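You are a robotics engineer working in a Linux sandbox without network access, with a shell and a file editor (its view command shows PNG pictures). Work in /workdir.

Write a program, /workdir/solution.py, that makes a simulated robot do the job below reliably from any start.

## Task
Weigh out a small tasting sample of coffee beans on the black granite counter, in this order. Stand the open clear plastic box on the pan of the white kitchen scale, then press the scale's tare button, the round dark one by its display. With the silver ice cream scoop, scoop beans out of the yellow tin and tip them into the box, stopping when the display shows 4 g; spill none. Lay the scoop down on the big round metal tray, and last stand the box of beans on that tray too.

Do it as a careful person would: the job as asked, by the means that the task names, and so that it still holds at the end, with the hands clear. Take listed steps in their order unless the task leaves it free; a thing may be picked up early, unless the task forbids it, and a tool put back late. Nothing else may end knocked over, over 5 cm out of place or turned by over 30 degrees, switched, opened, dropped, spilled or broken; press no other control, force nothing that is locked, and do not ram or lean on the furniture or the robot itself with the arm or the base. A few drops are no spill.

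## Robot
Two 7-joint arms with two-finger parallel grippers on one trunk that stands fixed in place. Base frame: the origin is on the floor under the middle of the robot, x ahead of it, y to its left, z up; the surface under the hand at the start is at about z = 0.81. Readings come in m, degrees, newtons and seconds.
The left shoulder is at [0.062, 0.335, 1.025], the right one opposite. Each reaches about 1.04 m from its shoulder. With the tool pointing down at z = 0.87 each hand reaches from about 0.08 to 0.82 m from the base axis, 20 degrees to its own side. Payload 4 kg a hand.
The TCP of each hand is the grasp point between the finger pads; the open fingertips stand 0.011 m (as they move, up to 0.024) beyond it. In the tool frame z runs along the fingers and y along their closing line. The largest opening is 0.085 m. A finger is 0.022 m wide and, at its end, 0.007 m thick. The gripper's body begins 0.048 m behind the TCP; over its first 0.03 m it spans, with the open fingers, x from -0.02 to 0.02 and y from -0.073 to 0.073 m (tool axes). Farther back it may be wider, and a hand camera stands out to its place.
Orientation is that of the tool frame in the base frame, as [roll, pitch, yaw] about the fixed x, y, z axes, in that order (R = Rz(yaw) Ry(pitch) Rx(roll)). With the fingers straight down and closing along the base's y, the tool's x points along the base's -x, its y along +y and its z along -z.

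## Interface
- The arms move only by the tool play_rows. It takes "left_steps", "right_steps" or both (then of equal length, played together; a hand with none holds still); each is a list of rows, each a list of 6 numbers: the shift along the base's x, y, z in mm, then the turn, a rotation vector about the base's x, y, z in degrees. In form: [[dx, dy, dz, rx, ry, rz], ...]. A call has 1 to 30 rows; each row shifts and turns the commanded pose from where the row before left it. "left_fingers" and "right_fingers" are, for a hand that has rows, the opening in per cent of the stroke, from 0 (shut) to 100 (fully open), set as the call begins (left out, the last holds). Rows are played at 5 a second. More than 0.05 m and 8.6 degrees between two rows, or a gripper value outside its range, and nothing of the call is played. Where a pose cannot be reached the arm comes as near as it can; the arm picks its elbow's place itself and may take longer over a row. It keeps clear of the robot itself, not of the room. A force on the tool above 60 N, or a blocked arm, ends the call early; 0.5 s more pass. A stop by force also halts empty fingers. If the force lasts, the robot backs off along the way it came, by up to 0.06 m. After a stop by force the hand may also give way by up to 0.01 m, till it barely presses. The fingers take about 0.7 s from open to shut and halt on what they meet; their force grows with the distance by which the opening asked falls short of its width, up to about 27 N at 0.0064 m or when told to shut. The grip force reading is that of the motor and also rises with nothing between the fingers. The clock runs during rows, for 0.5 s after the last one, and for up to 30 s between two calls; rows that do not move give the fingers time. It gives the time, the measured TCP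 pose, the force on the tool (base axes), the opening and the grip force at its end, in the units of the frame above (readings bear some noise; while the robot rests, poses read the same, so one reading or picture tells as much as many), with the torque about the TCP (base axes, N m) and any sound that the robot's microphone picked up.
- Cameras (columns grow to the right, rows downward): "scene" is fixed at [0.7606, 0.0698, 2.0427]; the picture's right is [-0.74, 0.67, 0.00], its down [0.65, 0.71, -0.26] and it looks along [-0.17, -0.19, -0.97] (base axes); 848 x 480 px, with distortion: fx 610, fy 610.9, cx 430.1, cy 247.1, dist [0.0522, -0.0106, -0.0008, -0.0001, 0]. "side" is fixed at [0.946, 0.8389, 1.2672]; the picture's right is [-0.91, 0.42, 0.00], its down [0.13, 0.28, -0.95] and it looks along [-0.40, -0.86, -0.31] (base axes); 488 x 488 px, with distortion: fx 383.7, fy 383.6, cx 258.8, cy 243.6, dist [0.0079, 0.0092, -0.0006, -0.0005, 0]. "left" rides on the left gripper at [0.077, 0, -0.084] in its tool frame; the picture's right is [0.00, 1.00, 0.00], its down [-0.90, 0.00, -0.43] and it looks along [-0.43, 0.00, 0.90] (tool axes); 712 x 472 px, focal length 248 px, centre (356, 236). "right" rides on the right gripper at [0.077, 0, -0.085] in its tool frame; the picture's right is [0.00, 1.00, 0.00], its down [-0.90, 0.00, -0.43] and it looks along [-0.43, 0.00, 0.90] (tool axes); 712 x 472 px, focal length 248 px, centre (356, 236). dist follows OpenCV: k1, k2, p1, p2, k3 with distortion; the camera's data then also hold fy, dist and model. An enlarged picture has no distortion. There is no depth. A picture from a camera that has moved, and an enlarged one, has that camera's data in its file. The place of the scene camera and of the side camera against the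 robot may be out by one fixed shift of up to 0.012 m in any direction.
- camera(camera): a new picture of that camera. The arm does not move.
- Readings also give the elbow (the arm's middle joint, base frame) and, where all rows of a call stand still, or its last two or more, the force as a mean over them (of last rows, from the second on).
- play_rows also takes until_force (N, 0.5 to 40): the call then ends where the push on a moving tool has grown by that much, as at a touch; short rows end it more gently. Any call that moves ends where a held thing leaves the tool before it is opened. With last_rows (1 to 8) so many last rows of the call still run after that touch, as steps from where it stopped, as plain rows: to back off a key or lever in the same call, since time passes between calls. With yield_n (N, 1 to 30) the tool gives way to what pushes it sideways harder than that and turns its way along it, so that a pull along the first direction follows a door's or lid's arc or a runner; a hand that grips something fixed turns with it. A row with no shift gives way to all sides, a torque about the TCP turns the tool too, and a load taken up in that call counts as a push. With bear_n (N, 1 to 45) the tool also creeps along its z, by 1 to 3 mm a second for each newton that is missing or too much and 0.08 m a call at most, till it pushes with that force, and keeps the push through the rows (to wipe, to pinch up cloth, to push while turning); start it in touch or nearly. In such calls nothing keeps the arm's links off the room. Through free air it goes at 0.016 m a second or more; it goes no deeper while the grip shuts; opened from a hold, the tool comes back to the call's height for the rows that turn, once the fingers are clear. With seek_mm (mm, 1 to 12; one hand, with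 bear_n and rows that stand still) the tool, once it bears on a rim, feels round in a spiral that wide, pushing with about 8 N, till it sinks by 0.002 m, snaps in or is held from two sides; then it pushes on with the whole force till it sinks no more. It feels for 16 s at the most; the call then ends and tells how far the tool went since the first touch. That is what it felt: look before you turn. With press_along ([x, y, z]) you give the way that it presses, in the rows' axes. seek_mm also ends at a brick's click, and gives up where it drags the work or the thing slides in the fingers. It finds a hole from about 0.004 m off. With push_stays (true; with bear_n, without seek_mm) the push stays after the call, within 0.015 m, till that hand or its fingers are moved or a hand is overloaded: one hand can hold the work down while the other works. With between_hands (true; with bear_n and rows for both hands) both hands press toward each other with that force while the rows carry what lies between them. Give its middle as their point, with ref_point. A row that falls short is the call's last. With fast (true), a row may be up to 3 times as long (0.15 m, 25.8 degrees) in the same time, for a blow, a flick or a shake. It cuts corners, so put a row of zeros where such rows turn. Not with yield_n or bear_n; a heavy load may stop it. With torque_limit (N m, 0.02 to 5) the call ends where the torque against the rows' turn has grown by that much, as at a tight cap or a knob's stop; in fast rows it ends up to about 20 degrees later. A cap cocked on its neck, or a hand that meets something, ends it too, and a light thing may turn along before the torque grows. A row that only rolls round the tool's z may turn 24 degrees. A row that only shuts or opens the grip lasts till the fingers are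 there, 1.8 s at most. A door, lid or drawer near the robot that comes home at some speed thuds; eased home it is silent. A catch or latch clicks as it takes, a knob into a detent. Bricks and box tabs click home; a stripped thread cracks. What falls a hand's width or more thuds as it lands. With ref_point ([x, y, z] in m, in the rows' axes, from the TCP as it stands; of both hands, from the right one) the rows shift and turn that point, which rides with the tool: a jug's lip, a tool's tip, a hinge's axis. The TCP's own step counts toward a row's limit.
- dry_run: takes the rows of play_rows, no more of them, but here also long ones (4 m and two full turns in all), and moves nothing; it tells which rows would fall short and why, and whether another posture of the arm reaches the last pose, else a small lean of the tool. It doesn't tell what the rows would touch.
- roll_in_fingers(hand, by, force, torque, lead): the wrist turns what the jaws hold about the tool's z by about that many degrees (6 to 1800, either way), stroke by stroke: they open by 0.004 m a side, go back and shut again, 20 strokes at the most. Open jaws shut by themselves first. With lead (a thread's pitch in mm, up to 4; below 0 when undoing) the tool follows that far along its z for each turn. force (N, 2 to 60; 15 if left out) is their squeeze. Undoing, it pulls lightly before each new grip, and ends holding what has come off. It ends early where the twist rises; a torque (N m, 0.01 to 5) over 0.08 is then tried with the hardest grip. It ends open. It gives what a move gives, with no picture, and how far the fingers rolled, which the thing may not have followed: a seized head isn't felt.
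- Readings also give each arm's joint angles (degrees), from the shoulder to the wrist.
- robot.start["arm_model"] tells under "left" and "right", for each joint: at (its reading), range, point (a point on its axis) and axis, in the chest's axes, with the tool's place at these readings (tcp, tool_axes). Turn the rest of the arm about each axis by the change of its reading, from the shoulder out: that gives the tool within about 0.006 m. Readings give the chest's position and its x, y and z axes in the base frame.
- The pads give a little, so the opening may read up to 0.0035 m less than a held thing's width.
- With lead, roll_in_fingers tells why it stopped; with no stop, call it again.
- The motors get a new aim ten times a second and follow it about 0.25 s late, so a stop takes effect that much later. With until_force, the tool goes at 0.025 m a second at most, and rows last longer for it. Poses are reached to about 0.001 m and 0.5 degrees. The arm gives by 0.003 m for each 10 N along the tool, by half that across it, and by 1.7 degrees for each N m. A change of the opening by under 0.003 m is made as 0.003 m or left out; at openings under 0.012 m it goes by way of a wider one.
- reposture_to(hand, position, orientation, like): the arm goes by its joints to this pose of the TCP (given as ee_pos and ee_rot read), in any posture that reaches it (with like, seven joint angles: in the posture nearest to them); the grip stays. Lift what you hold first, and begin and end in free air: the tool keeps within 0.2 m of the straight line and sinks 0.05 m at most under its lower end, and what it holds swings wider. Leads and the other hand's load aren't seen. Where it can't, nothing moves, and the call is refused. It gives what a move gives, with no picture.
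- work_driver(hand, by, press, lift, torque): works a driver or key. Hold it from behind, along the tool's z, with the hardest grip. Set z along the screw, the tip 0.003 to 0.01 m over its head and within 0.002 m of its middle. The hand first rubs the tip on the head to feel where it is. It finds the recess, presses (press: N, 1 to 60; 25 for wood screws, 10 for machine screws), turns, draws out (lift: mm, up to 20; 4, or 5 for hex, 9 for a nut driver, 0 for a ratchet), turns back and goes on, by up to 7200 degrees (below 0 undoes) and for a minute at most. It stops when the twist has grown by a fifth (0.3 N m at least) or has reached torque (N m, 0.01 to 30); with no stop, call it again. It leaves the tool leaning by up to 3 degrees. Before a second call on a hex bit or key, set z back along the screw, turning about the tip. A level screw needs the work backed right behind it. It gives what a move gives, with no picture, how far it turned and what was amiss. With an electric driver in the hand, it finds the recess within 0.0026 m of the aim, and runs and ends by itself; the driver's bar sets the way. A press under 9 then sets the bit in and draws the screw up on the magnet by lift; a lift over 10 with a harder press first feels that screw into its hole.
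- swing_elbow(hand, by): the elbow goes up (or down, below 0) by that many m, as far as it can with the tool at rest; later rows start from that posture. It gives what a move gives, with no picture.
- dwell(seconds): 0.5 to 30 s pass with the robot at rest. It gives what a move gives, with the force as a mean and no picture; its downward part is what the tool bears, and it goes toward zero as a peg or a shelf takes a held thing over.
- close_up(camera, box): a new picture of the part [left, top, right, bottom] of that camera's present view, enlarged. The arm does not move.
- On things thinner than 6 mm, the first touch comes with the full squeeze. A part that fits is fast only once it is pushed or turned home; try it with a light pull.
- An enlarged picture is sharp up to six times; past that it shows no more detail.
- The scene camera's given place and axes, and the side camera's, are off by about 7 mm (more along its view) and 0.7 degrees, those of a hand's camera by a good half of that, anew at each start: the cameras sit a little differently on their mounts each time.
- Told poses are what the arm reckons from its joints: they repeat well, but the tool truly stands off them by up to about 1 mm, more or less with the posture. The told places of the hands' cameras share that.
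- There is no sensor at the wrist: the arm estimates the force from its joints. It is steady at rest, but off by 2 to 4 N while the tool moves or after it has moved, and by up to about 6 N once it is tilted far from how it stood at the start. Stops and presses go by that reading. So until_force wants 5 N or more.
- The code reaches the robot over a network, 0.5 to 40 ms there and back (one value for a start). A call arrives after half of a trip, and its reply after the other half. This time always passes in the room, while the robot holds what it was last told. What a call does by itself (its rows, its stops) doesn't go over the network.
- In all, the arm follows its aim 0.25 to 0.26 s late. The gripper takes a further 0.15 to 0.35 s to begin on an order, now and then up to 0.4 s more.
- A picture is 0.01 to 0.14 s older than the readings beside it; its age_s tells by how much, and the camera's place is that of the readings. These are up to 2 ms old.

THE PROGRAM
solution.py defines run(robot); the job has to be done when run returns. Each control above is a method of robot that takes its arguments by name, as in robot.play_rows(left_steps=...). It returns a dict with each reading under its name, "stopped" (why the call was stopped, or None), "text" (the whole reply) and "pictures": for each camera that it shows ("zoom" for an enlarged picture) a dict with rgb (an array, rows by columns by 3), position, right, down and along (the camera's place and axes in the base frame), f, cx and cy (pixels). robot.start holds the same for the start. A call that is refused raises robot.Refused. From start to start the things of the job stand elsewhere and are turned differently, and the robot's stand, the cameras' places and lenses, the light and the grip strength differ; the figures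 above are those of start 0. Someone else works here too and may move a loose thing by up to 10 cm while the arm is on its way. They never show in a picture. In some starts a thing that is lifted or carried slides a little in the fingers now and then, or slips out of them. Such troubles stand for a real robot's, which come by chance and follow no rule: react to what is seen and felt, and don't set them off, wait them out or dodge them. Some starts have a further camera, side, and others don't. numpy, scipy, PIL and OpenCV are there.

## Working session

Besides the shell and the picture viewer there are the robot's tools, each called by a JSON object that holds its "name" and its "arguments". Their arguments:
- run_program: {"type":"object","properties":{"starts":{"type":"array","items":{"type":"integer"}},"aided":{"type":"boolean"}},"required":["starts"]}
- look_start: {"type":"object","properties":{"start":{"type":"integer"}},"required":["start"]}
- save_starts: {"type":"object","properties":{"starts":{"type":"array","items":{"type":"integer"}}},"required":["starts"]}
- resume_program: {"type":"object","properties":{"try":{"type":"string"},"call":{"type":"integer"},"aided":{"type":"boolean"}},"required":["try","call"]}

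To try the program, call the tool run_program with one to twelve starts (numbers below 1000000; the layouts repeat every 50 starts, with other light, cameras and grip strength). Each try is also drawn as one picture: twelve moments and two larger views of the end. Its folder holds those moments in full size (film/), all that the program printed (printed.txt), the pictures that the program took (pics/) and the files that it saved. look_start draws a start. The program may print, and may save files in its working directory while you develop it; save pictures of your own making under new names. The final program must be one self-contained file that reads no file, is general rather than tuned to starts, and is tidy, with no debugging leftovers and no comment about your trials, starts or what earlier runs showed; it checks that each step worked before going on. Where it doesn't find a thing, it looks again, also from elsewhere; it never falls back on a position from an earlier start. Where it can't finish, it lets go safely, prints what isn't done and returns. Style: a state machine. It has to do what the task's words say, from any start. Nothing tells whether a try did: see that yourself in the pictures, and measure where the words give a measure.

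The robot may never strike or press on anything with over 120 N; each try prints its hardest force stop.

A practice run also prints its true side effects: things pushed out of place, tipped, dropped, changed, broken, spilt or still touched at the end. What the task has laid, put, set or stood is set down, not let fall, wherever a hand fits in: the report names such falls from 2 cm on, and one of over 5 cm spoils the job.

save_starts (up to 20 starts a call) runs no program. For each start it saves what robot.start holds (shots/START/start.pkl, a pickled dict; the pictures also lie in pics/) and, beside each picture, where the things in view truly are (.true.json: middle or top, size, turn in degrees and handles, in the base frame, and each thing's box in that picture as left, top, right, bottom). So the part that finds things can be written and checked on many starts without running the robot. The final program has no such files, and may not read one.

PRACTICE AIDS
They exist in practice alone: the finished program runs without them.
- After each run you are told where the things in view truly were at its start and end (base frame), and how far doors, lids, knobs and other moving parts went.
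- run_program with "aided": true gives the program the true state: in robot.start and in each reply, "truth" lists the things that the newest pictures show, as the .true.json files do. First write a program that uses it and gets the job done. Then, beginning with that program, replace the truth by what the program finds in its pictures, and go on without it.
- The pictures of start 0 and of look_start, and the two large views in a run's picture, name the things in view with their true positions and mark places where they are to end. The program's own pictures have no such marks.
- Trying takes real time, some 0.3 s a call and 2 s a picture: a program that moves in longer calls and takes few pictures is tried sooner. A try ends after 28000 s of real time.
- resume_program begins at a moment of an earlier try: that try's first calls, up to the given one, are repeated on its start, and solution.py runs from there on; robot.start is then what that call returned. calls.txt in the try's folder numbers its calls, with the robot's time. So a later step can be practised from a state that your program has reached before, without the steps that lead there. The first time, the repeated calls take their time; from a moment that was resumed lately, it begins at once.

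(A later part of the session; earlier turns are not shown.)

```bash
cd /workdir && cat dev/src/70_job.py; cat dev/wrap.py
```

```text
# ----------------------------------------------------------------------------------------- the job

TRIES = 4
MOST_DIGS = 8
TILT_STEPS = (1.5, 3, 5)  # With one gram missing, with more, and with more in the first scoopful.
WATCHED_TILTS = (CARRY_PITCH, 45, 65, FULL_TILT)


class Job(Worker):
    """The state machine.  Each state does one step, checks it, and gives the next state."""

    def __init__(self, robot):
        super().__init__(robot)
        self.undone = ['stand the box on the scale', 'tare the scale', f'weigh out {TARGET_GRAMS} g',
                       'lay the scoop on the tray', 'stand the box on the tray']
        self.tared = False
        self.picking_grip = None
        self.scooping = None
        self.reader = 'scene'
        self.beans_on_scoop = False
        self.grams = 0
        self.digs = 0
        self.depth = DIG_DEPTH

    def run(self):
        state, failures = self.survey, Counter()
        while state:
            try:
                state = state()
            except Trouble as trouble:
                print(f'{state.__name__}: {trouble}')
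                failures[state] += 1
                if failures[state] >= TRIES:
                    self.give_up()
                    break
                self.recover()
        print('Not done: ' + '; '.join(self.undone) if self.undone else 'Done.')

    def mark_done(self, words):
        self.undone = [step for step in self.undone if words not in step]

    def recover(self):
        """Takes the free hands away and looks whether things have moved."""
        with suppress(Trouble):
            self.park()
            picture = self.eyes.picture('scene')
            for thing in self.standing_things(self.mug):
                self.has_moved(picture, thing, 0.012)

    def give_up(self):
        """Empties the scoop, sets down what the hands hold, brings the tin back and takes the hands away."""
        steps = [self.empty_scoop] + [lambda arm=arm: self.set_aside(arm) for arm in self.arms] + [self.return_tin, self.park]
        for step in steps:
            try:
                step()
            except Trouble as trouble:
                print(f'give_up: {trouble}')

    def set_aside(self, arm):
        if arm.holding:
            places = self.free_places(arm.holding, range(0, 360, 30), lambda spot: 4 * level_gap(spot, arm.pose), 120)
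            self.put(arm, places, self.undo_sag(arm))

    # The display

    def display_place(self):
        return (self.scale.pose @ DISPLAY.pose @ shift(z=DISPLAY.height))[:3, 3]

    def display_views(self, postures, tried=()):
        """Plain views of the display, past the things and these postures of the other arm, and unlike those tried."""
        display, views = self.display_place(), []
        for cost, pose in views_of(0.7 * display + 0.3 * (self.scale.pose @ PAN)[:3, 3], 0.26, (15, 35, 52), 30):
            sight = np.linspace(display, (pose @ CAMERA_PLACE)[:3, 3], 14)[1:]
            room = min([block.distance(sight).min() for block in self.blocks(self.scale)]
                       + [(norm(sight[:, None] - balls, axis=-1) - BALL_RADII).min() for balls in postures]) - 0.02
            if room > 0 and all(gap(pose @ CAMERA_PLACE, other @ CAMERA_PLACE)[0] > 0.1 for other in tried):
                views.append((cost / 2 + 30 * max(0.02 - room, 0), pose))
        return views

    def read(self, ahead=()):
        """The grams on the display, from a camera that sees it or else from a free hand brought to it.

        That hand keeps clear of the tool poses ahead, which the hand with the scoop is about to take.
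        """
        def cameras():
            for camera in dict.fromkeys([self.reader, 'scene']):
                if self.eyes.view(camera).shows(apply(self.scale.pose, top_edge(DISPLAY, 'dark').points)).all():
                    yield camera
            scooper, tried = self.holder(self.scoop), []
            postures = scooper.postures(ahead) if scooper else ()
            for _ in range(3):
                arm = self.go_to_view(self.display_views(postures, tried), self.free_arms(), postures)
                tried.append(arm.pose)
                self.spot(self.eyes.picture(arm.name), self.scale)
                yield arm.name
        for camera in cameras():
            picture = self.eyes.close_up(camera, 0.4 * self.display_place() + 0.6 * self.scale.place, 0.1)
            grams = read_display(picture, self.scale.pose)
            if grams is not None:
                self.reader = camera
                return grams
        raise Trouble('the display cannot be read')

    def weigh(self, ahead=()):
        """Notes the grams on the display.  It may flicker between two values, so the target counts only if it stays."""
        self.grams = self.read(ahead)
        for _ in range(2):
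            if self.grams == TARGET_GRAMS:
                self.body.call('dwell', seconds=0.7)
                self.grams = self.read(ahead)

    # States

    def survey(self):
        self.park()
        self.overview = self.eyes.picture('scene')
        for thing in self.things:
            self.spot(self.overview, thing, anywhere=True)
        for thing in (self.scale, self.tray, self.box, self.tin, self.scoop):
            if thing.pose is None:
                self.find(thing)
        if self.mug.pose is None:
            self.spot(self.look_from_above((self.tin.place + self.scoop.place) / 2, 0.42), self.mug)
        self.park()
        self.calibrate()
        self.park()
        self.overview = self.eyes.picture('scene')
        for thing in self.standing_things(self.scale, self.mug):
            self.spot(self.overview, thing)
        return self.box_to_scale

    def box_is_on_pan(self, tolerance=0.025):
        return not self.holder(self.box) and level_gap(self.box.pose, self.scale.pose @ PAN) < tolerance

    def box_to_scale(self):
        if not self.box_is_on_pan(0.015):
            places = [(abs(abs(yaw) - 90) / 20, self.scale.pose @ PAN @ turn('z', yaw)) for yaw in range(-180, 180, 30)]
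            self.bring(self.box, box_grips(), places)
        if self.read() < (0 if self.tared else 30) or not self.box_is_on_pan():
            raise Trouble('the box does not stand on the pan')
        self.mark_done('box on the scale')
        return self.fetch_tin if self.tared else self.tare

    def plan_press(self):
        """The hand for the tare button, and the pose in the scale's frame in which its shut fingers touch it."""
        button = BUTTON.pose @ shift(z=BUTTON.height)
        presses = [(abs(lean) / 40, button @ turn('z', yaw) @ leaning(lean) @ shift(0.008 * np.sign(lean), 0, -0.024))
                   for yaw, lean in product(range(0, 360, 20), (-20, 0, 20, 30, 40))]
        options = [(choice, arm) for arm in self.arms for choice in
                   arm.rank([arm.way_to(raised(self.scale.pose @ pose, HOVER)) + [self.scale.pose @ pose] for _, pose in presses],
                            np.array([cost for cost, _ in presses]), self.blocks(self.scale))]
        if not options:
            raise OutOfReach('no hand reaches the tare button')
        choice, arm = min(options, key=lambda option: option[0].cost)
        return arm, presses[choice.index][1]

    def tare(self):
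        arm, press = self.approach(self.scale, self.plan_press, 0)
        arm.go([raised(self.scale.pose @ press, 0.008)])
        arm.play([[0, 0, -2, 0, 0, 0]] * 9, until_force=8)
        arm.go([raised(self.scale.pose @ press, HOVER)])
        for _ in range(4):
            if self.read() == 0:
                self.tared = True
                self.mark_done('tare')
                return self.fetch_tin
            self.body.call('dwell', seconds=1.5)
        raise Trouble('the display did not go to zero')

    def scooping_from_home(self, tin_pose):
        """The cheapest scooping plan of either arm, with that arm, or None."""
        blocks = self.blocks(self.tin, self.scoop) + [TIN.at(tin_pose)]
        plans = [(plan_scooping(arm, digging_grips()[0][1], tin_pose, self.box.pose, blocks, arm.home_joints), arm)
                 for arm in self.arms if norm(tin_pose[:2, 3] - arm.shoulder[:2]) < 0.66]
        return min((pair for pair in plans if pair[0]), key=lambda pair: pair[0].cost, default=None)

    def fetch_tin(self):
        """Brings the tin nearer if the scoop cannot be worked in it where it stands."""
        if self.holder(self.tin) or not self.scooping_from_home(self.tin.pose):
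            arm = min(self.arms, key=lambda arm: norm(arm.shoulder - self.tin.place))

            def cost_of(spot):
                return (8 * max(abs(norm(spot[:2, 3] - arm.shoulder[:2]) - 0.5) - 0.06, 0)
                        + 2 * level_gap(spot, self.box.pose) + 2 * level_gap(spot, self.tin.pose))
            spots = [(cost, spot) for cost, spot in self.free_places(self.tin, [0], cost_of, 5) if self.scooping_from_home(spot)]
            self.bring(self.tin, tin_grips(), [(cost + abs(by) / 100, spot @ turn('z', yaw_of(self.tin.pose) + by))
                                               for (cost, spot), by in product(spots, (-40, 0, 40))])
        return self.take_scoop

    def take_scoop(self):
        """Takes the scoop from behind, the bowl pointing away from the wrist."""
        def scooping(arm, grip, joints):
            lifted = raised(arm.forward(joints)[0][0], CARRY_HEIGHT)
            return next((plan_scooping(arm, grip, self.tin.pose, self.box.pose, self.blocks(self.scoop), choice.joints)
                         for choice in arm.rank([[lifted]], 0, [], joints)), None)
        arm = self.holder(self.scoop)
        if arm is None:
            try:
                arm = self.take(self.scoop, digging_grips(), scooping)
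            except OutOfReach:
                return self.turn_scoop
            self.picking_grip = arm.grip
        return self.dig

    def turn_scoop(self):
        """Lays the scoop so that it can be taken from behind."""
        found = self.scooping_from_home(self.tin.pose)
        if not found:
            return self.fetch_tin
        arm, grip = found[1], digging_grips()[0][1]

        def cost_of(spot):
            return 6 * max(abs(norm(spot[:2, 3] - arm.shoulder[:2]) - 0.6) - 0.1, 0) + 3 * level_gap(spot, self.scoop.pose)
        places = self.free_places(self.scoop, range(0, 360, 20), cost_of, 120)
        choices = arm.rank([arm.way_to(pose @ grip, arm.home_joints) for _, pose in places], np.array([cost for cost, _ in places]),
                           self.blocks(self.scoop), arm.home_joints)
        self.bring(self.scoop, scoop_grips(), [(2 * choice.cost, places[choice.index][1]) for choice in choices[:15]])
        return self.take_scoop

    def check_grip(self, arm):
        """Looks, in the tin's mouth, where the tin stands and how the scoop sits in the fingers."""
        picture = self.eyes.close_up(arm.name, (arm.pose @ inv(arm.grip) @ BOWL)[:3, 3], 0.062)
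        grip = measure_grip(picture, arm.pose, arm.grip)
        if grip is not None:
            arm.grip = grip
        self.spot(picture, self.tin)

    def grip_is_sound(self, arm):
        along, _, down = (arm.grip - self.picking_grip)[:3, 3]
        return abs(along) < 0.015 and down < 0.0065 and gap(arm.grip, self.picking_grip)[1] < 14

    def tin_frame(self):
        return standing(*self.tin.place[:2], yaw_of(self.scooping.tin_frame))

    def lift_bowl(self, arm):
        """Raises the bowl, if it is lower, to the height at which it is carried."""
        bowl = arm.pose @ inv(arm.grip) @ BOWL
        if bowl[2, 3] < COUNTER + CARRY_HEIGHT - 0.005:
            arm.go([raised(arm.pose, COUNTER + CARRY_HEIGHT - bowl[2, 3])], eased=self.beans_on_scoop)

    def enter_tin(self, arm):
        """Brings the bowl into the tin's mouth."""
        self.park()
        arm.go([bowl_at(self.tin_frame(), CARRY_HEIGHT) @ arm.grip], eased=self.beans_on_scoop)
        before = self.tin.pose
        if not self.spot(self.eyes.picture(arm.name), self.tin):
            self.find(self.tin)
            self.park()
        if level_gap(before, self.tin.pose) > 0.012:
            raise Trouble('the tin has moved')
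        if arm.feel_toward(bowl_at(self.tin_frame(), MOUTH_HEIGHT) @ arm.grip, 8) > 0.01:
            raise Trouble('the scoop met something on its way into the tin')
        self.check_grip(arm)
        if self.tin.origin is None:
            self.tin.origin = self.tin.pose

    def dig(self):
        arm = self.holder(self.scoop)
        if arm is None:
            return self.take_scoop
        if self.digs >= MOST_DIGS:
            raise Trouble('the scoop does not bring up enough beans')
        self.lift_bowl(arm)
        scooping = plan_scooping(arm, arm.grip, self.tin.pose, self.box.pose, self.blocks())
        if scooping is None:
            return self.regrip
        self.scooping = scooping
        self.enter_tin(arm)
        if not self.grip_is_sound(arm):
            return self.regrip
        self.digs += 1
        self.beans_on_scoop = True
        arm.go([pose @ arm.grip for pose in plunge(self.tin_frame())])
        arm.go([pose @ arm.grip for pose in dig_stroke(self.tin_frame(), self.depth)], SLOW)
        self.check_grip(arm)
        arm.go([pose @ arm.grip for pose in settling(self.tin_frame())])
        arm.play([[0, 0, 20, 0, 0, 0], [0, 0, -20, 0, 0, 0]] * 2)
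        self.check_grip(arm)
        return self.pour if self.grip_is_sound(arm) else self.regrip

    def choose_pour(self, arm):
        """The cheapest pour that the free hand can watch, or else the cheapest of all, or None."""
        def watched(pour):
            postures = arm.postures([pose @ arm.grip for pose in [pour.above(), *map(pour.tipped, WATCHED_TILTS)]])[2:]
            return self.plan_view(self.display_views(postures), self.free_arms(), postures)
        pours = plan_pours(arm, arm.grip, self.box.pose, self.blocks(), [(0, self.tin_frame(), arm.joints)])
        return next(chain(filter(watched, pours), pours), None)

    def pour(self):
        arm = self.holder(self.scoop)
        if arm is None:
            return self.take_scoop
        self.lift_bowl(arm)
        pour = self.box_is_on_pan() and self.choose_pour(arm)
        if not pour:
            return self.regrip
        above, before = pour.above() @ arm.grip, self.grams
        arm.go([above], eased=True)
        picture = self.eyes.picture(arm.name)
        if self.has_moved(picture, self.scale) | self.has_moved(picture, self.box, 0.025):
            raise Trouble('the scale or the box has moved')
        arm.go([pour.tipped(CARRY_PITCH) @ arm.grip], eased=True)
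        self.trickle(arm, pour)
        self.grams = self.read([above])
        self.park()
        arm.go([above], eased=True)
        if self.grams >= TARGET_GRAMS:
            return self.empty_scoop
        if self.grams - before < 1:
            self.depth = max(self.depth - 0.002, 0.014)
        return self.dig

    def trickle(self, arm, pour):
        """Tips the bowl a little further at a time and jogs it, until it is empty or the target is reached; rights it again."""
        def tipped(to):
            return raised(pour.tipped(to), lift) @ arm.grip
        along = self.box.pose[:3, 0]
        jog = np.r_[35 * along * np.sign(along @ pour.box_frame[:3, 0]), 0, 0, 0]
        tilt, lift = CARRY_PITCH, 0.0
        while True:
            self.weigh([tipped(further) for further in WATCHED_TILTS if further > tilt])
            if not 0 <= self.grams <= TARGET_GRAMS and lift < 0.012:
                lift += 0.007  # The scoop may be touching the box.
                arm.play([*arm.rows_to([tipped(tilt)], SLOW), *[REST] * 5])
            elif 0 <= self.grams < TARGET_GRAMS and tilt < FULL_TILT:
                tilt += TILT_STEPS[min(TARGET_GRAMS - self.grams, 3 if self.digs == 1 else 2) - 1]
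                rows = [*arm.rows_to([tipped(tilt)], STEADY), jog, -jog] + [REST] * (2 if self.grams else 0)
                arm.check_hold(arm.play(rows, fast=True))
            else:
                break
        rolls = rolling(pour.box_frame, POUR_HEIGHT + lift, pour.roll_side * roll_for(tilt), 0, step=6)
        arm.go([pose @ arm.grip for pose in rolls])

    def empty_scoop(self):
        """Tips what is left back into the tin, to either side, as beans also lie on the bowl's edges."""
        arm = self.holder(self.scoop)
        if arm and self.beans_on_scoop:
            self.lift_bowl(arm)
            self.enter_tin(arm)
            frame = self.tin_frame()
            for side in (1, -1):
                frame = self.tip_out(arm, frame, side)
            self.beans_on_scoop = False
            self.check_grip(arm)
        if arm:
            self.lift_bowl(arm)
        return self.check_weight

    def check_weight(self):
        self.weigh()
        if self.grams < TARGET_GRAMS:
            return self.dig
        if self.grams == TARGET_GRAMS:
            self.mark_done('weigh')
        return self.lay_scoop

    def tip_out(self, arm, frame, side):
        """Rolls the bowl over in the tin's mouth, at a heading where the wrist can, and shakes it; gives the new frame."""
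        def turning(by, pitch):
            return [bowl_at(frame @ turn('z', by * part), MOUTH_HEIGHT, CARRY_PITCH + (pitch - CARRY_PITCH) * part)
                    for part in np.linspace(0, 1, 7)[1:]]
        options = list(product(range(-90, 91, 15), (35, 48), (115, 100, 85)))
        routes = [np.array(turning(by, pitch)[1::2] + [bowl_at(frame @ turn('z', by), MOUTH_HEIGHT, pitch, side * roll * part)
                                                       for part in (0.33, 0.67, 1)]) @ arm.grip for by, pitch, roll in options]
        for choice in arm.rank(routes, np.array([(115 - roll) / 20 for _, _, roll in options]), self.blocks()):
            by, pitch, roll = options[choice.index]
            turned = frame @ turn('z', by)
            arm.go([pose @ arm.grip for pose in turning(by, pitch) + rolling(turned, MOUTH_HEIGHT, 0, side * roll, pitch)], QUICK)
            arm.play([[0, 0, 30, 0, 0, 0], [0, 0, -30, 0, 0, 0]] * 2, fast=True)
            arm.go([pose @ arm.grip for pose in rolling(turned, MOUTH_HEIGHT, side * roll, 0, pitch) + [bowl_at(turned, MOUTH_HEIGHT)]], QUICK)
            return turned
        raise OutOfReach('the wrist cannot tip the scoop out')

    def undo_sag(self, arm):
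        """To lay the scoop down, reckons with the grip in which it was picked up; gives how far it has sunk since."""
        if arm.holding is not self.scoop or self.picking_grip is None:
            return 0.0
        ends = apply(self.picking_grip @ inv(arm.grip), [[-0.08, 0, 0], [0.072, 0, 0]])
        arm.grip = self.picking_grip
        return max(-ends[:, 2].min(), 0.001)

    def regrip(self):
        """Lays the scoop down to take it afresh."""
        arm = self.holder(self.scoop)
        self.empty_scoop()
        self.set_aside(arm)
        return self.box_to_scale

    def tray_places(self, thing, offsets):
        """Poses at these offsets (x, y) from the tray's middle, turned every way, where the thing has room on its floor."""
        outline = top_edge(thing.shape, 'grey', spacing=0.02).points
        poses = [standing(*self.tray.place[:2], yaw, COUNTER + TRAY_FLOOR) @ shift(*offset)
                 for yaw, offset in product(range(0, 360, 20), offsets)]
        return [pose for pose in poses if norm((apply(pose, outline) - self.tray.place)[:, :2], axis=1).max() < TRAY_FLOOR_RADIUS
                and all(block.side_distance(apply(pose, outline)).min() > 0.02 for block in self.blocks(thing, self.tray))]

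    def on_tray(self, thing):
        return not self.holder(thing) and level_gap(thing.pose, self.tray.pose) < TRAY_FLOOR_RADIUS - 0.04

    def look_at_tray(self, thing):
        picture = self.eyes.picture('scene')
        self.has_moved(picture, self.tray)
        self.has_moved(picture, thing, 0.03)

    def lay_scoop(self):
        """Lays the scoop to one side of the tray, by way of the counter and the other hand if the tray is far."""
        self.park()
        self.has_moved(self.eyes.picture('scene'), self.tray, 0.005)
        places = [(6 * (0.09 - abs((inv(pose) @ self.tray.pose)[1, 3])), pose) for pose in
                  self.tray_places(self.scoop, list(product((0, -0.03, -0.055), (-0.09, -0.06, -0.03, 0.03, 0.06, 0.09))))]
        arm = self.holder(self.scoop)
        if arm:
            sag = self.undo_sag(arm)
            try:
                self.put(arm, places, sag)
            except OutOfReach:
                partner = self.body.other(arm)
                self.put(arm, self.free_places(self.scoop, range(0, 360, 30), lambda spot: 8 * max(
                    norm(spot[:2, 3] - partner.shoulder[:2]) - 0.65, 0) + level_gap(spot, self.tray.pose), 150), sag)
        self.picking_grip = None
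        if not self.on_tray(self.scoop):
            self.bring(self.scoop, scoop_grips(), places)
        self.park()
        self.look_at_tray(self.scoop)
        if not self.on_tray(self.scoop):
            raise Trouble('the scoop does not lie on the tray')
        self.mark_done('scoop on the tray')
        return self.return_tin

    def return_tin(self):
        if self.tin.origin is not None and (self.holder(self.tin) or level_gap(self.tin.pose, self.tin.origin) > 0.03):
            self.bring(self.tin, tin_grips(), [(abs(by) / 10, self.tin.origin @ turn('z', by)) for by in (-10, 0, 10)])
        return self.box_to_tray

    def box_to_tray(self):
        if not self.on_tray(self.box):
            offsets = [offset for offset in product((-0.06, -0.03, 0, 0.03, 0.06), (-0.07, -0.035, 0, 0.035, 0.07)) if norm(offset) < 0.08]
            self.bring(self.box, box_grips(), [(8 * level_gap(pose, self.tray.pose), pose) for pose in self.tray_places(self.box, offsets)])
        return self.finish

    def finish(self):
        self.park()
        self.look_at_tray(self.box)
        if not self.on_tray(self.box):
            raise Trouble('the box does not stand on the tray')
        self.mark_done('box on the tray')
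        return None


def run(robot):
    Job(robot).run()


# ===== development logging
import time as _time, traceback as _tb
np.set_printoptions(suppress=True, precision=1, linewidth=200)
_N = {'scale':'kitchen scale','tray':'serving tray','box':'food box','tin':'coffee bean tin','scoop':'ice cream scoop','lid':'lid','mug':'enamel mug'}
_T = {}
_S = {'n': 0, 't': 0}
def _log(*a): print('[%d %.0fs]' % (_S['n'], _S['t']), *a, flush=True)
def _truth(r):
    for t in r.get('truth') or []: _T[t['name']] = t
_call = Body.call
def _logged_call(self, control, **k):
    _S['n'] += 1
    r = _call(self, control, **k)
    _S['t'] = r.get('t', _S['t']); _truth(r)
    if r.get('stopped'): _log('  stopped', r['stopped'][:90])
    if control == 'reposture_to': _log('  reposture', k['hand'], np.array(r[k['hand'] + '_joint angles']), np.array(k['like']))
    if 'sound' in r and r['sound']: _log('  sound', r['sound'])
    return r
Body.call = _logged_call
def _err(thing):
    t = _T.get(_N[thing.name])
    if not t: return ''
    return 'err %s yaw %.1f' % (1000 * (thing.place[:2] - t['centre'][:2]), wrapped(yaw_of(thing.pose) - t['yaw'] - 90 * (thing.name == 'scale'), thing.period) if thing.period else 0)
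_spot = Worker.spot
def _logged_spot(self, picture, thing, *a, **k):
    ok = _spot(self, picture, thing, *a, **k)
    _log('  spot', thing.name, 'hand' if picture.opening is not None else 'fixed', *(('(%.3f %.3f %.0f)' % (*thing.place[:2], yaw_of(thing.pose)), _err(thing)) if ok else ('NOT SEEN',)))
    return ok
Worker.spot = _logged_spot
_go = Arm.go
def _logged_go(self, keys, *a, **k):
    q = np.degrees(self.forecast(np.array([keys]))[1][0, -1])
    try: return _go(self, keys, *a, **k)
    finally:
        d = np.degrees(self.joints[0]) - q
        _log('  go', self.name, np.round(1000 * keys[-1][:3, 3]).astype(int), 'off %.1f mm %.1f' % (1000 * gap(self.pose, keys[-1])[0], gap(self.pose, keys[-1])[1]), 'w %.1f' % (1000 * self.width),
             'q', np.round(np.degrees(self.joints[0])).astype(int), *(('FORECAST OFF', np.round(d).astype(int)) if np.abs(d).max() > 6 else ()))
Arm.go = _logged_go
_feel = Arm.feel_toward
def _logged_feel(self, pose, force):
    r = _feel(self, pose, force); _log('  feel', self.name, 'short %.1f' % (1000 * r), self.body.readings[self.name + '_force']); return r
Arm.feel_toward = _logged_feel
_sf = Arm.set_fingers
def _logged_sf(self, o):
    _sf(self, o); _log('  fingers', self.name, o, 'w %.1f' % (1000 * self.width))
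Arm.set_fingers = _logged_sf
_rd = read_display
def read_display(*a):
    g = _rd(*a); _log('  display', 'hand' if a[0].opening is not None else 'scene', g); return g
_mg = measure_grip
def measure_grip(picture, tool, grip):
    g = _mg(picture, tool, grip)
    t = _T.get(_N['scoop'])
    if g is None: _log('  grip NOT SEEN')
    else: _log('  grip lean %.1f' % np.degrees(np.arctan2(g[0, 2], -g[2, 2])), 1000 * g[:3, 3], 'err', t and 1000 * ((tool @ inv(g) @ shift(z=0.013))[:3, 3] - t['centre']))
    return g
_cal = Eyes.calibrate
def _logged_cal(self, sightings, guess):
    import pickle
    pose = _cal(self, sightings, guess)
    for c, e in self.errors.items(): _log('  mount', c, len(sightings.get(c, [])), 1000 * e[:3, 3], np.round(rotation_vector(e), 2).tolist())
    t = _T.get(_N['scale'])
    _log('  scale', t and 1000 * (pose[:2, 3] - t['centre'][:2]), 'rms', [round(1000 * float(np.median(np.abs(m.misses(pose)))), 2) for s in sightings.values() for m in s])
    return pose
Eyes.calibrate = _logged_cal
import functools as _ft
def _state(name):
    f = getattr(Job, name)
    @_ft.wraps(f)
    def g(self, *a, **k):
        _log('STATE', name, 'cpu %.1f' % _time.process_time()); return f(self, *a, **k)
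    setattr(Job, name, g)
for _n in 'survey box_to_scale tare fetch_tin take_scoop turn_scoop dig pour empty_scoop check_weight regrip lay_scoop return_tin box_to_tray finish recover give_up'.split():
    if hasattr(Job, _n): _state(_n)
def run(robot):
    _truth(robot.start)
    try: Job(robot).run()
    except Exception: _tb.print_exc(file=__import__('sys').stdout)
```

```bash
cd /workdir; grep -v "mount\|the force on the tool changed" runs/017_start0/printed.txt | cut -c1-170 | sed -n '25,200p' | grep -v "spot"
```

```text
[22 59s] STATE box_to_scale cpu 10.1
[23 63s]   go right [ 542 -296  913] off 0.7 mm 0.2 w 33.7 q [-28  51 -63  81  41  81  53]
[25 66s]   feel right short 1.0 [2.1, -0.8, 1.0]
[26 67s]   fingers right 0 w 6.7
[27 68s]   go right [ 542 -295  897] off 0.8 mm 0.1 w 6.7 q [-28  52 -62  83  42  79  53]
[29 78s]   go right [605 -95 897] off 0.7 mm 0.1 w 6.7 q [  18   42  -12   75   13   58 -123]
[31 80s]   feel right short 5.2 [-0.1, 0.7, 8.4]
[32 82s]   fingers right 40 w 34.0
[33 83s]   go right [606 -95 931] off 3.9 mm 0.6 w 34.0 q [  19   40  -11   72   12   62 -122]
[34 83s]   display scene None
[35 85s]   go right [ 567  -76 1004] off 0.6 mm 0.4 w 34.0 q [  15   36  -15   65    2   76 -118]
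[37 85s]   display hand 80
[37 85s] STATE tare cpu 13.0
[38 88s]   go right [ 534 -150  905] off 0.6 mm 0.4 w 0.0 q [  26   34   10   86   -6   60 -135] FORECAST OFF [  9   0  15   0 -10   0   8]
[40 90s]   go right [ 533 -150  863] off 1.4 mm 0.3 w 0.0 q [  27   37    9   90   -7   53 -135]
[42 93s]   go right [ 533 -150  905] off 0.4 mm 0.2 w 0.0 q [  27   34   10   87   -7   60 -135]
[43 93s]   display scene 80
[45 95s]   display scene 0
[45 95s] STATE fetch_tin cpu 14.2
[46 101s]   go right [ 280 -710 1070] off 0.6 mm 0.2 w 0.0 q [-99  30 -66  79  27  87   5] FORECAST OFF [-55  12 -88  -2  34   5 -31]
[47 106s]   go left [753  60 935] off 0.3 mm 0.1 w 29.2 q [  7  60 -30  38  14  70  37]
[49 108s]   feel left short 0.7 [-0.2, 1.4, -0.7]
[50 109s]   fingers left 0 w 5.6
[51 113s]   reposture right [-61.8  17.9  -2.5  80.4   0.9  81.8  29.4] [-62.   17.8  -2.7  80.6   0.8  81.6  29.3]
[52 114s]   go left [754  58 901] off 1.4 mm 0.3 w 5.6 q [  7  61 -30  41  14  66  37]
[53 116s]   go left [537  83 901] off 1.2 mm 0.2 w 5.6 q [ -2  34 -34  99  12  36  28]
[54 118s]   feel left short 5.1 [-0.5, 0.2, -0.6]
[55 120s]   fingers left 35 w 30.0
[56 120s]   go left [538  83 935] off 0.6 mm 0.0 w 30.0 q [ -3  32 -35  96  10  41  28]
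[56 120s] STATE take_scoop cpu 16.3
[57 124s]   go left [ 280  710 1070] off 0.4 mm 0.4 w 30.0 q [-60  18   1  80   0  82  31]
[58 132s]   go right [433 219 882] off 0.7 mm 0.1 w 51.1 q [  48   52  -34  108  125   62 -138] FORECAST OFF [ 140  101  114    0  164   87 -136]
[60 135s]   feel right short 1.0 [-0.1, -0.1, 3.3]
[61 137s]   fingers right 0 w 26.6
[61 137s] STATE dig cpu 17.3
[62 138s]   stopped stopped in row 4 (right hand): the held thing left the tool; the commanded pose is now the
[63 140s]   go right [436 221 957] off 0.5 mm 0.1 w 0.0 q [  46   43  -38  106  115   57 -128]
dig: the scoop slipped out of the right hand
[63 140s] STATE recover cpu 17.4
[65 149s]   reposture right [-62.3  18.   -3.2  80.4   1.1  81.9  29.2] [-62.   17.8  -2.7  80.6   0.8  81.6  29.3]
[66 149s] STATE dig cpu 19.2
[66 149s] STATE take_scoop cpu 19.2
[67 158s]   go left [398 208 885] off 0.3 mm 0.3 w 50.7 q [ 98 108 133 141 -79  83  14] FORECAST OFF [174 158 238   3 -51  77  59]
[69 161s]   feel left short 0.5 [-0.9, 0.1, 1.0]
[70 163s]   fingers left 0 w 26.6
[70 163s] STATE dig cpu 20.1
[71 164s]   go left [400 207 960] off 0.3 mm 0.4 w 26.6 q [ 96  95 141 136 -69  82  18]
[72 168s]   go left [ 549  203 1031] off 0.6 mm 0.3 w 26.6 q [ 50  48  91  82 -60 100 108]
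[74 171s]   feel left short 1.3 [0.8, 0.7, -1.8]
[75 171s]   grip lean 51.2 [-58.5   0.8  25.3] err [-0.3 -0.3 -0.7]
[76 173s]   go left [ 562  147 1005] off 0.9 mm 0.2 w 26.6 q [ 55  60  88  57 -46 106  85]
[77 176s]   go left [557 164 983] off 0.6 mm 0.2 w 26.6 q [ 56  53  86  77 -54  94  97]
[78 176s]   grip lean 52.8 [-57.4   0.9  21.2] err [-0.7 -2.   1.8]
[79 181s]   go left [547 199 962] off 1.0 mm 0.3 w 26.6 q [ 47  43  75  93 -59  84 112]
[81 182s]   grip lean 50.9 [-57.5   1.3  22.1] err [-1.1 -1.   2.2]
[81 182s] STATE pour cpu 20.8
[82 184s]   go left [ 548  199 1027] off 0.8 mm 0.5 w 26.6 q [ 48  39  78  86 -56  91 106]
[83 187s]   go left [ 561  -19 1030] off 0.5 mm 0.2 w 26.6 q [ 71  53  90  71 -64  88  38]
[85 190s]   go left [561 -19 959] off 1.0 mm 0.3 w 26.6 q [ 72  57  87  80 -68  81  42]
[86 190s]   display scene None
[87 193s]   go right [ 603 -180  979] off 1.3 mm 0.5 w 0.0 q [ -7  50 -35  52   7  91  70]
[89 193s]   display hand 0
[91 196s]   display hand 0
[93 197s]   display hand 0
[95 199s]   display hand 0
[97 201s]   display hand 0
[99 202s]   display hand 0
[101 203s]   display hand 0
[103 204s]   display hand 0
[105 205s]   display hand 0
[107 207s]   display hand 2
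[109 210s]   display hand 2
[111 210s]   display hand 2
[113 211s]   display hand 2
[114 212s]   go left [561 -19 959] off 2.5 mm 78.7 w 26.6 q [101  68  86  99 -40  30  72] FORECAST OFF [ 30  17   9  19  20 -43  32]
pour: the left hand ended 0.002 m and 79 degrees from its aim (None)
[114 212s] STATE recover cpu 24.3
[115 215s]   go right [ 280 -710 1070] off 0.5 mm 0.2 w 0.0 q [-61  18  -1  81   0  82  30]
[116 215s] STATE pour cpu 25.8
[117 218s]   go left [ 561  -21 1031] off 55.7 mm 0.1 w 26.6 q [101  67  87  99 -39  31  73] FORECAST OFF [-1  3 -6  4 -2 -6 -3]
pour: the left hand ended 0.056 m and 0 degrees from its aim (None)
[117 218s] STATE recover cpu 25.8
[118 218s] STATE pour cpu 27.3
[119 220s]   go left [ 560  -21 1031] off 52.8 mm 0.0 w 26.6 q [101  66  87  99 -39  31  73]
pour: the left hand ended 0.053 m and 0 degrees from its aim (None)
[119 220s] STATE recover cpu 27.3
[120 220s] STATE pour cpu 28.8
[121 222s]   go left [ 560  -20 1031] off 52.9 mm 0.0 w 26.6 q [101  66  87  99 -39  31  73]
pour: the left hand ended 0.053 m and 0 degrees from its aim (None)
[121 222s] STATE give_up cpu 28.8
[121 222s] STATE empty_scoop cpu 28.8
[122 223s]   go left [ 560  -20 1031] off 53.0 mm 0.0 w 26.6 q [101  66  87  99 -39  31  73]
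give_up: the left hand ended 0.053 m and 0 degrees from its aim (None)
[123 225s]   go left [560 -20 978] off 0.0 mm 0.0 w 26.6 q [101  66  87  99 -39  31  73]
[124 226s]   go left [435  20 940] off 136.0 mm 81.9 w 26.6 q [101  67  88  99 -40  32  74] FORECAST OFF [ 70  38  62 -17  35 -31 -62]
give_up: the left hand ended 0.136 m and 82 degrees from its aim (None)
[124 226s] STATE return_tin cpu 30.0
[125 228s]   go left [553  60 935] off 0.5 mm 0.3 w 30.3 q [ 71  45  74  98 -61  60  49]
[127 231s]   feel left short 0.9 [1.2, -0.7, -0.7]
[128 232s]   fingers left 0 w 7.0
[129 233s]   go left [553  60 901] off 0.4 mm 0.1 w 9.2 q [ 70  47  71 101 -65  55  53]
[130 236s]   go left [771  42 901] off 0.9 mm 0.4 w 5.9 q [ 39  65  64  46 -66  73  33]
[131 237s]   feel left short 11.2 [0.3, -0.1, 1.5]
[132 238s]   fingers left 35 w 30.0
[133 239s]   go left [771  42 941] off 1.2 mm 0.0 w 30.0 q [ 37  63  64  41 -63  77  29]
[135 245s]   reposture left [-61.6  17.8  -2.1  80.6   0.6  81.7  29.6] [-62.   17.8  -2.7  80.6   0.8  81.6  29.3]
Not done: weigh out 4 g; lay the scoop on the tray; stand the box on the tray
```

```bash
cd /workdir && grep -v "mount\|the force on the tool changed\|display" runs/017_start2/printed.txt | cut -c1-170 | sed -n '25,200p' | grep -v "spot"
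```

```text
[19 46s] STATE box_to_scale cpu 9.0
[20 50s]   go right [ 407 -137  913] off 0.7 mm 0.4 w 34.0 q [ 11  20 -18 111   1  46 -41]
[22 53s]   feel right short 1.0 [0.4, 0.0, -0.4]
[23 54s]   fingers right 0 w 6.8
[24 55s]   go right [ 408 -138  897] off 1.0 mm 0.0 w 6.8 q [ 11  21 -18 113   2  42 -41]
[25 60s]   go right [556 110 897] off 0.9 mm 0.3 w 6.8 q [  48   52   11   53   -4   70 -130]
[27 62s]   feel right short 5.1 [0.7, 1.0, 6.2]
[28 64s]   fingers right 40 w 34.0
[30 65s]   go right [556 110 931] off 0.9 mm 0.2 w 34.0 q [  48   50   12   50   -4   74 -130]
[32 67s]   go right [ 518  129 1004] off 0.8 mm 0.2 w 34.0 q [  45   47    7   43  -11   86 -130]
[34 67s] STATE tare cpu 11.8
[35 71s]   go right [485  55 905] off 0.4 mm 0.1 w 0.0 q [  58   45   31   71  -23   70 -146] FORECAST OFF [  8   2  16   0 -12   3   8]
[37 72s]   go right [484  54 863] off 0.4 mm 0.2 w 0.0 q [  58   47   30   75  -24   65 -145]
[39 76s]   go right [484  54 905] off 1.1 mm 0.4 w 0.0 q [  58   44   31   72  -23   70 -147]
[42 78s] STATE fetch_tin cpu 13.0
[42 78s] STATE take_scoop cpu 13.2
[44 89s]   reposture right [-61.   17.8  -1.1  80.7   0.3  81.5  29.7] [-62.   17.8  -2.7  80.6   0.8  81.6  29.3]
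[45 93s]   go left [603 616 882] off 0.5 mm 0.1 w 51.2 q [ 31  64  59  96  19  26 -99] FORECAST OFF [ 17  12  34   1 -46 -18  34]
[47 94s]   go left [604 619 872] off 1.5 mm 0.2 w 51.2 q [ 30  66  58  94  18  27 -99]
[48 97s]   feel left short 1.2 [-1.2, 0.9, 0.3]
[49 98s]   fingers left 0 w 26.9
[49 98s] STATE dig cpu 14.3
[50 100s]   go left [604 619 955] off 1.0 mm 0.3 w 26.9 q [ 30  56  60  93  22  34 -94]
[51 103s]   go left [ 424  235 1029] off 0.9 mm 0.5 w 26.9 q [  70   24   55   94    4   79 -106]
[53 106s]   feel left short 0.8 [-1.1, -0.2, 0.3]
[54 106s]   grip lean 60.4 [-55.4  -0.4  22.9] err [-1.4  1.2 -0.6]
[55 108s]   go left [ 421  293 1001] off 0.9 mm 0.5 w 26.9 q [ 41  13  51 106 -19  69 -74]
[56 110s]   go left [421 276 979] off 0.4 mm 0.4 w 26.9 q [ 59  18  55 106  -5  64 -93]
[57 110s]   grip lean 60.8 [-54.9  -0.3  21.9] err [-0.8  1.6  0.4]
[58 116s]   go left [421 240 962] off 1.2 mm 0.3 w 26.9 q [  69   30   55  102    0   68 -106]
[60 117s]   grip lean 60.5 [-54.3  -0.4  22.1] err [-0.9  1.1  0.2]
[60 117s] STATE pour cpu 15.0
[61 118s]   go left [ 422  240 1028] off 0.8 mm 0.1 w 26.9 q [  71   25   57   95    4   78 -106]
[62 123s]   go left [ 514   36 1028] off 0.6 mm 0.1 w 26.9 q [ 70  32  39  78   5  68 -73]
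[64 126s]   go left [514  36 957] off 0.7 mm 0.1 w 26.9 q [ 70  36  38  85   4  58 -76]
[88 140s]   go left [514  36 957] off 1.3 mm 71.4 w 26.9 q [  99   40   68  121  -17    2 -126] FORECAST OFF [ 29   3  29  36 -20 -55 -51]
pour: the left hand ended 0.001 m and 71 degrees from its aim (None)
[88 140s] STATE recover cpu 18.2
[89 140s] STATE pour cpu 19.6
[90 143s]   go left [ 513   36 1028] off 1.0 mm 0.1 w 26.9 q [ 107   34   80  116  -11   14 -126]
[91 148s]   go left [ 514   36 1028] off 0.1 mm 0.4 w 26.9 q [ 73  33  46  78   1  68 -70]
[93 152s]   go left [514  36 957] off 0.6 mm 0.1 w 26.9 q [ 73  37  44  86  -1  57 -72]
[117 165s]   go left [514  36 957] off 1.8 mm 71.6 w 26.9 q [  99   40   68  122  -25    2 -118] FORECAST OFF [ 26   2  23  36 -23 -56 -47]
pour: the left hand ended 0.002 m and 72 degrees from its aim (None)
[117 165s] STATE recover cpu 22.9
[118 165s] STATE pour cpu 24.4
[119 169s]   go left [ 513   36 1028] off 0.6 mm 0.6 w 26.9 q [ 108   35   80  116  -14   14 -124] FORECAST OFF [ 0 -1 -2  0  8 -1 -8]
[120 174s]   go left [ 514   36 1028] off 0.7 mm 0.3 w 26.9 q [ 74  34  47  77  -1  68 -69]
[122 177s]   go left [514  36 957] off 0.4 mm 0.2 w 26.9 q [ 74  38  46  86  -2  57 -71]
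[150 193s]   go left [514  36 957] off 1.4 mm 71.4 w 26.9 q [ 100   40   68  122  -21    2 -122] FORECAST OFF [ 28   3  26  36 -21 -55 -49]
pour: the left hand ended 0.001 m and 71 degrees from its aim (None)
[150 193s] STATE recover cpu 27.6
[151 193s] STATE pour cpu 29.0
[152 196s]   go left [ 513   36 1028] off 0.7 mm 0.0 w 26.9 q [ 107   34   79  116   -9   14 -128] FORECAST OFF [ 0 -1 -2  0  8  0 -8]
[153 201s]   go left [ 514   36 1028] off 0.5 mm 0.1 w 26.9 q [ 73  33  45  78   1  68 -70]
[155 204s]   go left [514  36 957] off 1.2 mm 0.0 w 26.9 q [ 73  38  45  86  -1  57 -71]
[193 230s]   go left [514  36 957] off 1.6 mm 71.8 w 26.9 q [  99   39   68  122  -28    1 -115] FORECAST OFF [ 24   1  21  36 -25 -56 -45]
pour: the left hand ended 0.002 m and 72 degrees from its aim (None)
[193 230s] STATE give_up cpu 32.4
[193 230s] STATE empty_scoop cpu 32.4
[194 232s]   go left [ 513   36 1028] off 0.4 mm 0.1 w 26.9 q [ 107   34   80  116  -13   13 -124] FORECAST OFF [ -1  -2  -3   0  12  -1 -11]
[195 236s]   go left [ 420  240 1028] off 0.6 mm 0.4 w 26.9 q [ 78  30  72  95  -3  78 -97]
[197 239s]   feel left short 1.0 [0.5, -0.2, 0.5]
[198 239s]   grip lean 60.6 [-54.7  -0.4  22.2] err [-0.9  0.8  0.8]
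[199 243s]   go left [398 260 982] off 0.7 mm 0.2 w 26.9 q [53 44 25 88 22 97 -5] FORECAST OFF [-4 -1 -7  0  3  2 -4]
[201 247s]   go left [393 243 962] off 0.6 mm 0.3 w 26.9 q [ 84  26  67 112   2  59 -95] FORECAST OFF [ 6  4 11  0 -6 -1  8]
[202 251s]   go left [338 366 982] off 0.9 mm 0.5 w 26.9 q [  72  -85   59  136   45   56 -104] FORECAST OFF [  5  -7  -7   0   6   7 -10]
[204 254s]   go left [320 369 962] off 0.9 mm 0.3 w 26.9 q [ 99 -66  37 142  57  85 -61]
[205 254s]   grip lean 59.9 [-53.4   0.7  24.1] err [-0.2 -0.7 -0.2]
[206 255s]   go left [ 320  370 1028] off 0.7 mm 0.1 w 26.9 q [ 97 -62  31 132  50  91 -56]
[207 256s]   go left [ 320  370 1027] off 0.2 mm 0.1 w 26.9 q [ 97 -62  31 132  50  91 -56]
[208 261s]   go left [610 405 935] off 0.6 mm 0.5 w 26.9 q [ 129 -100   53   57   58  105   70] FORECAST OFF [-3  3 11  0 -8 -5  3]
[209 266s]   feel left short 5.5 [-3.4, -0.7, 7.4]
[210 268s]   fingers left 60 w 50.8
[212 269s]   go left [610 405 883] off 0.5 mm 0.1 w 50.8 q [ 127 -103   59   58   57  101   76]
[212 269s] STATE return_tin cpu 33.5
[214 279s]   reposture left [-61.   17.9  -1.3  80.5   0.4  81.7  29.6] [-62.   17.8  -2.7  80.6   0.8  81.6  29.3]
Not done: weigh out 4 g; lay the scoop on the tray; stand the box on the tray
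```

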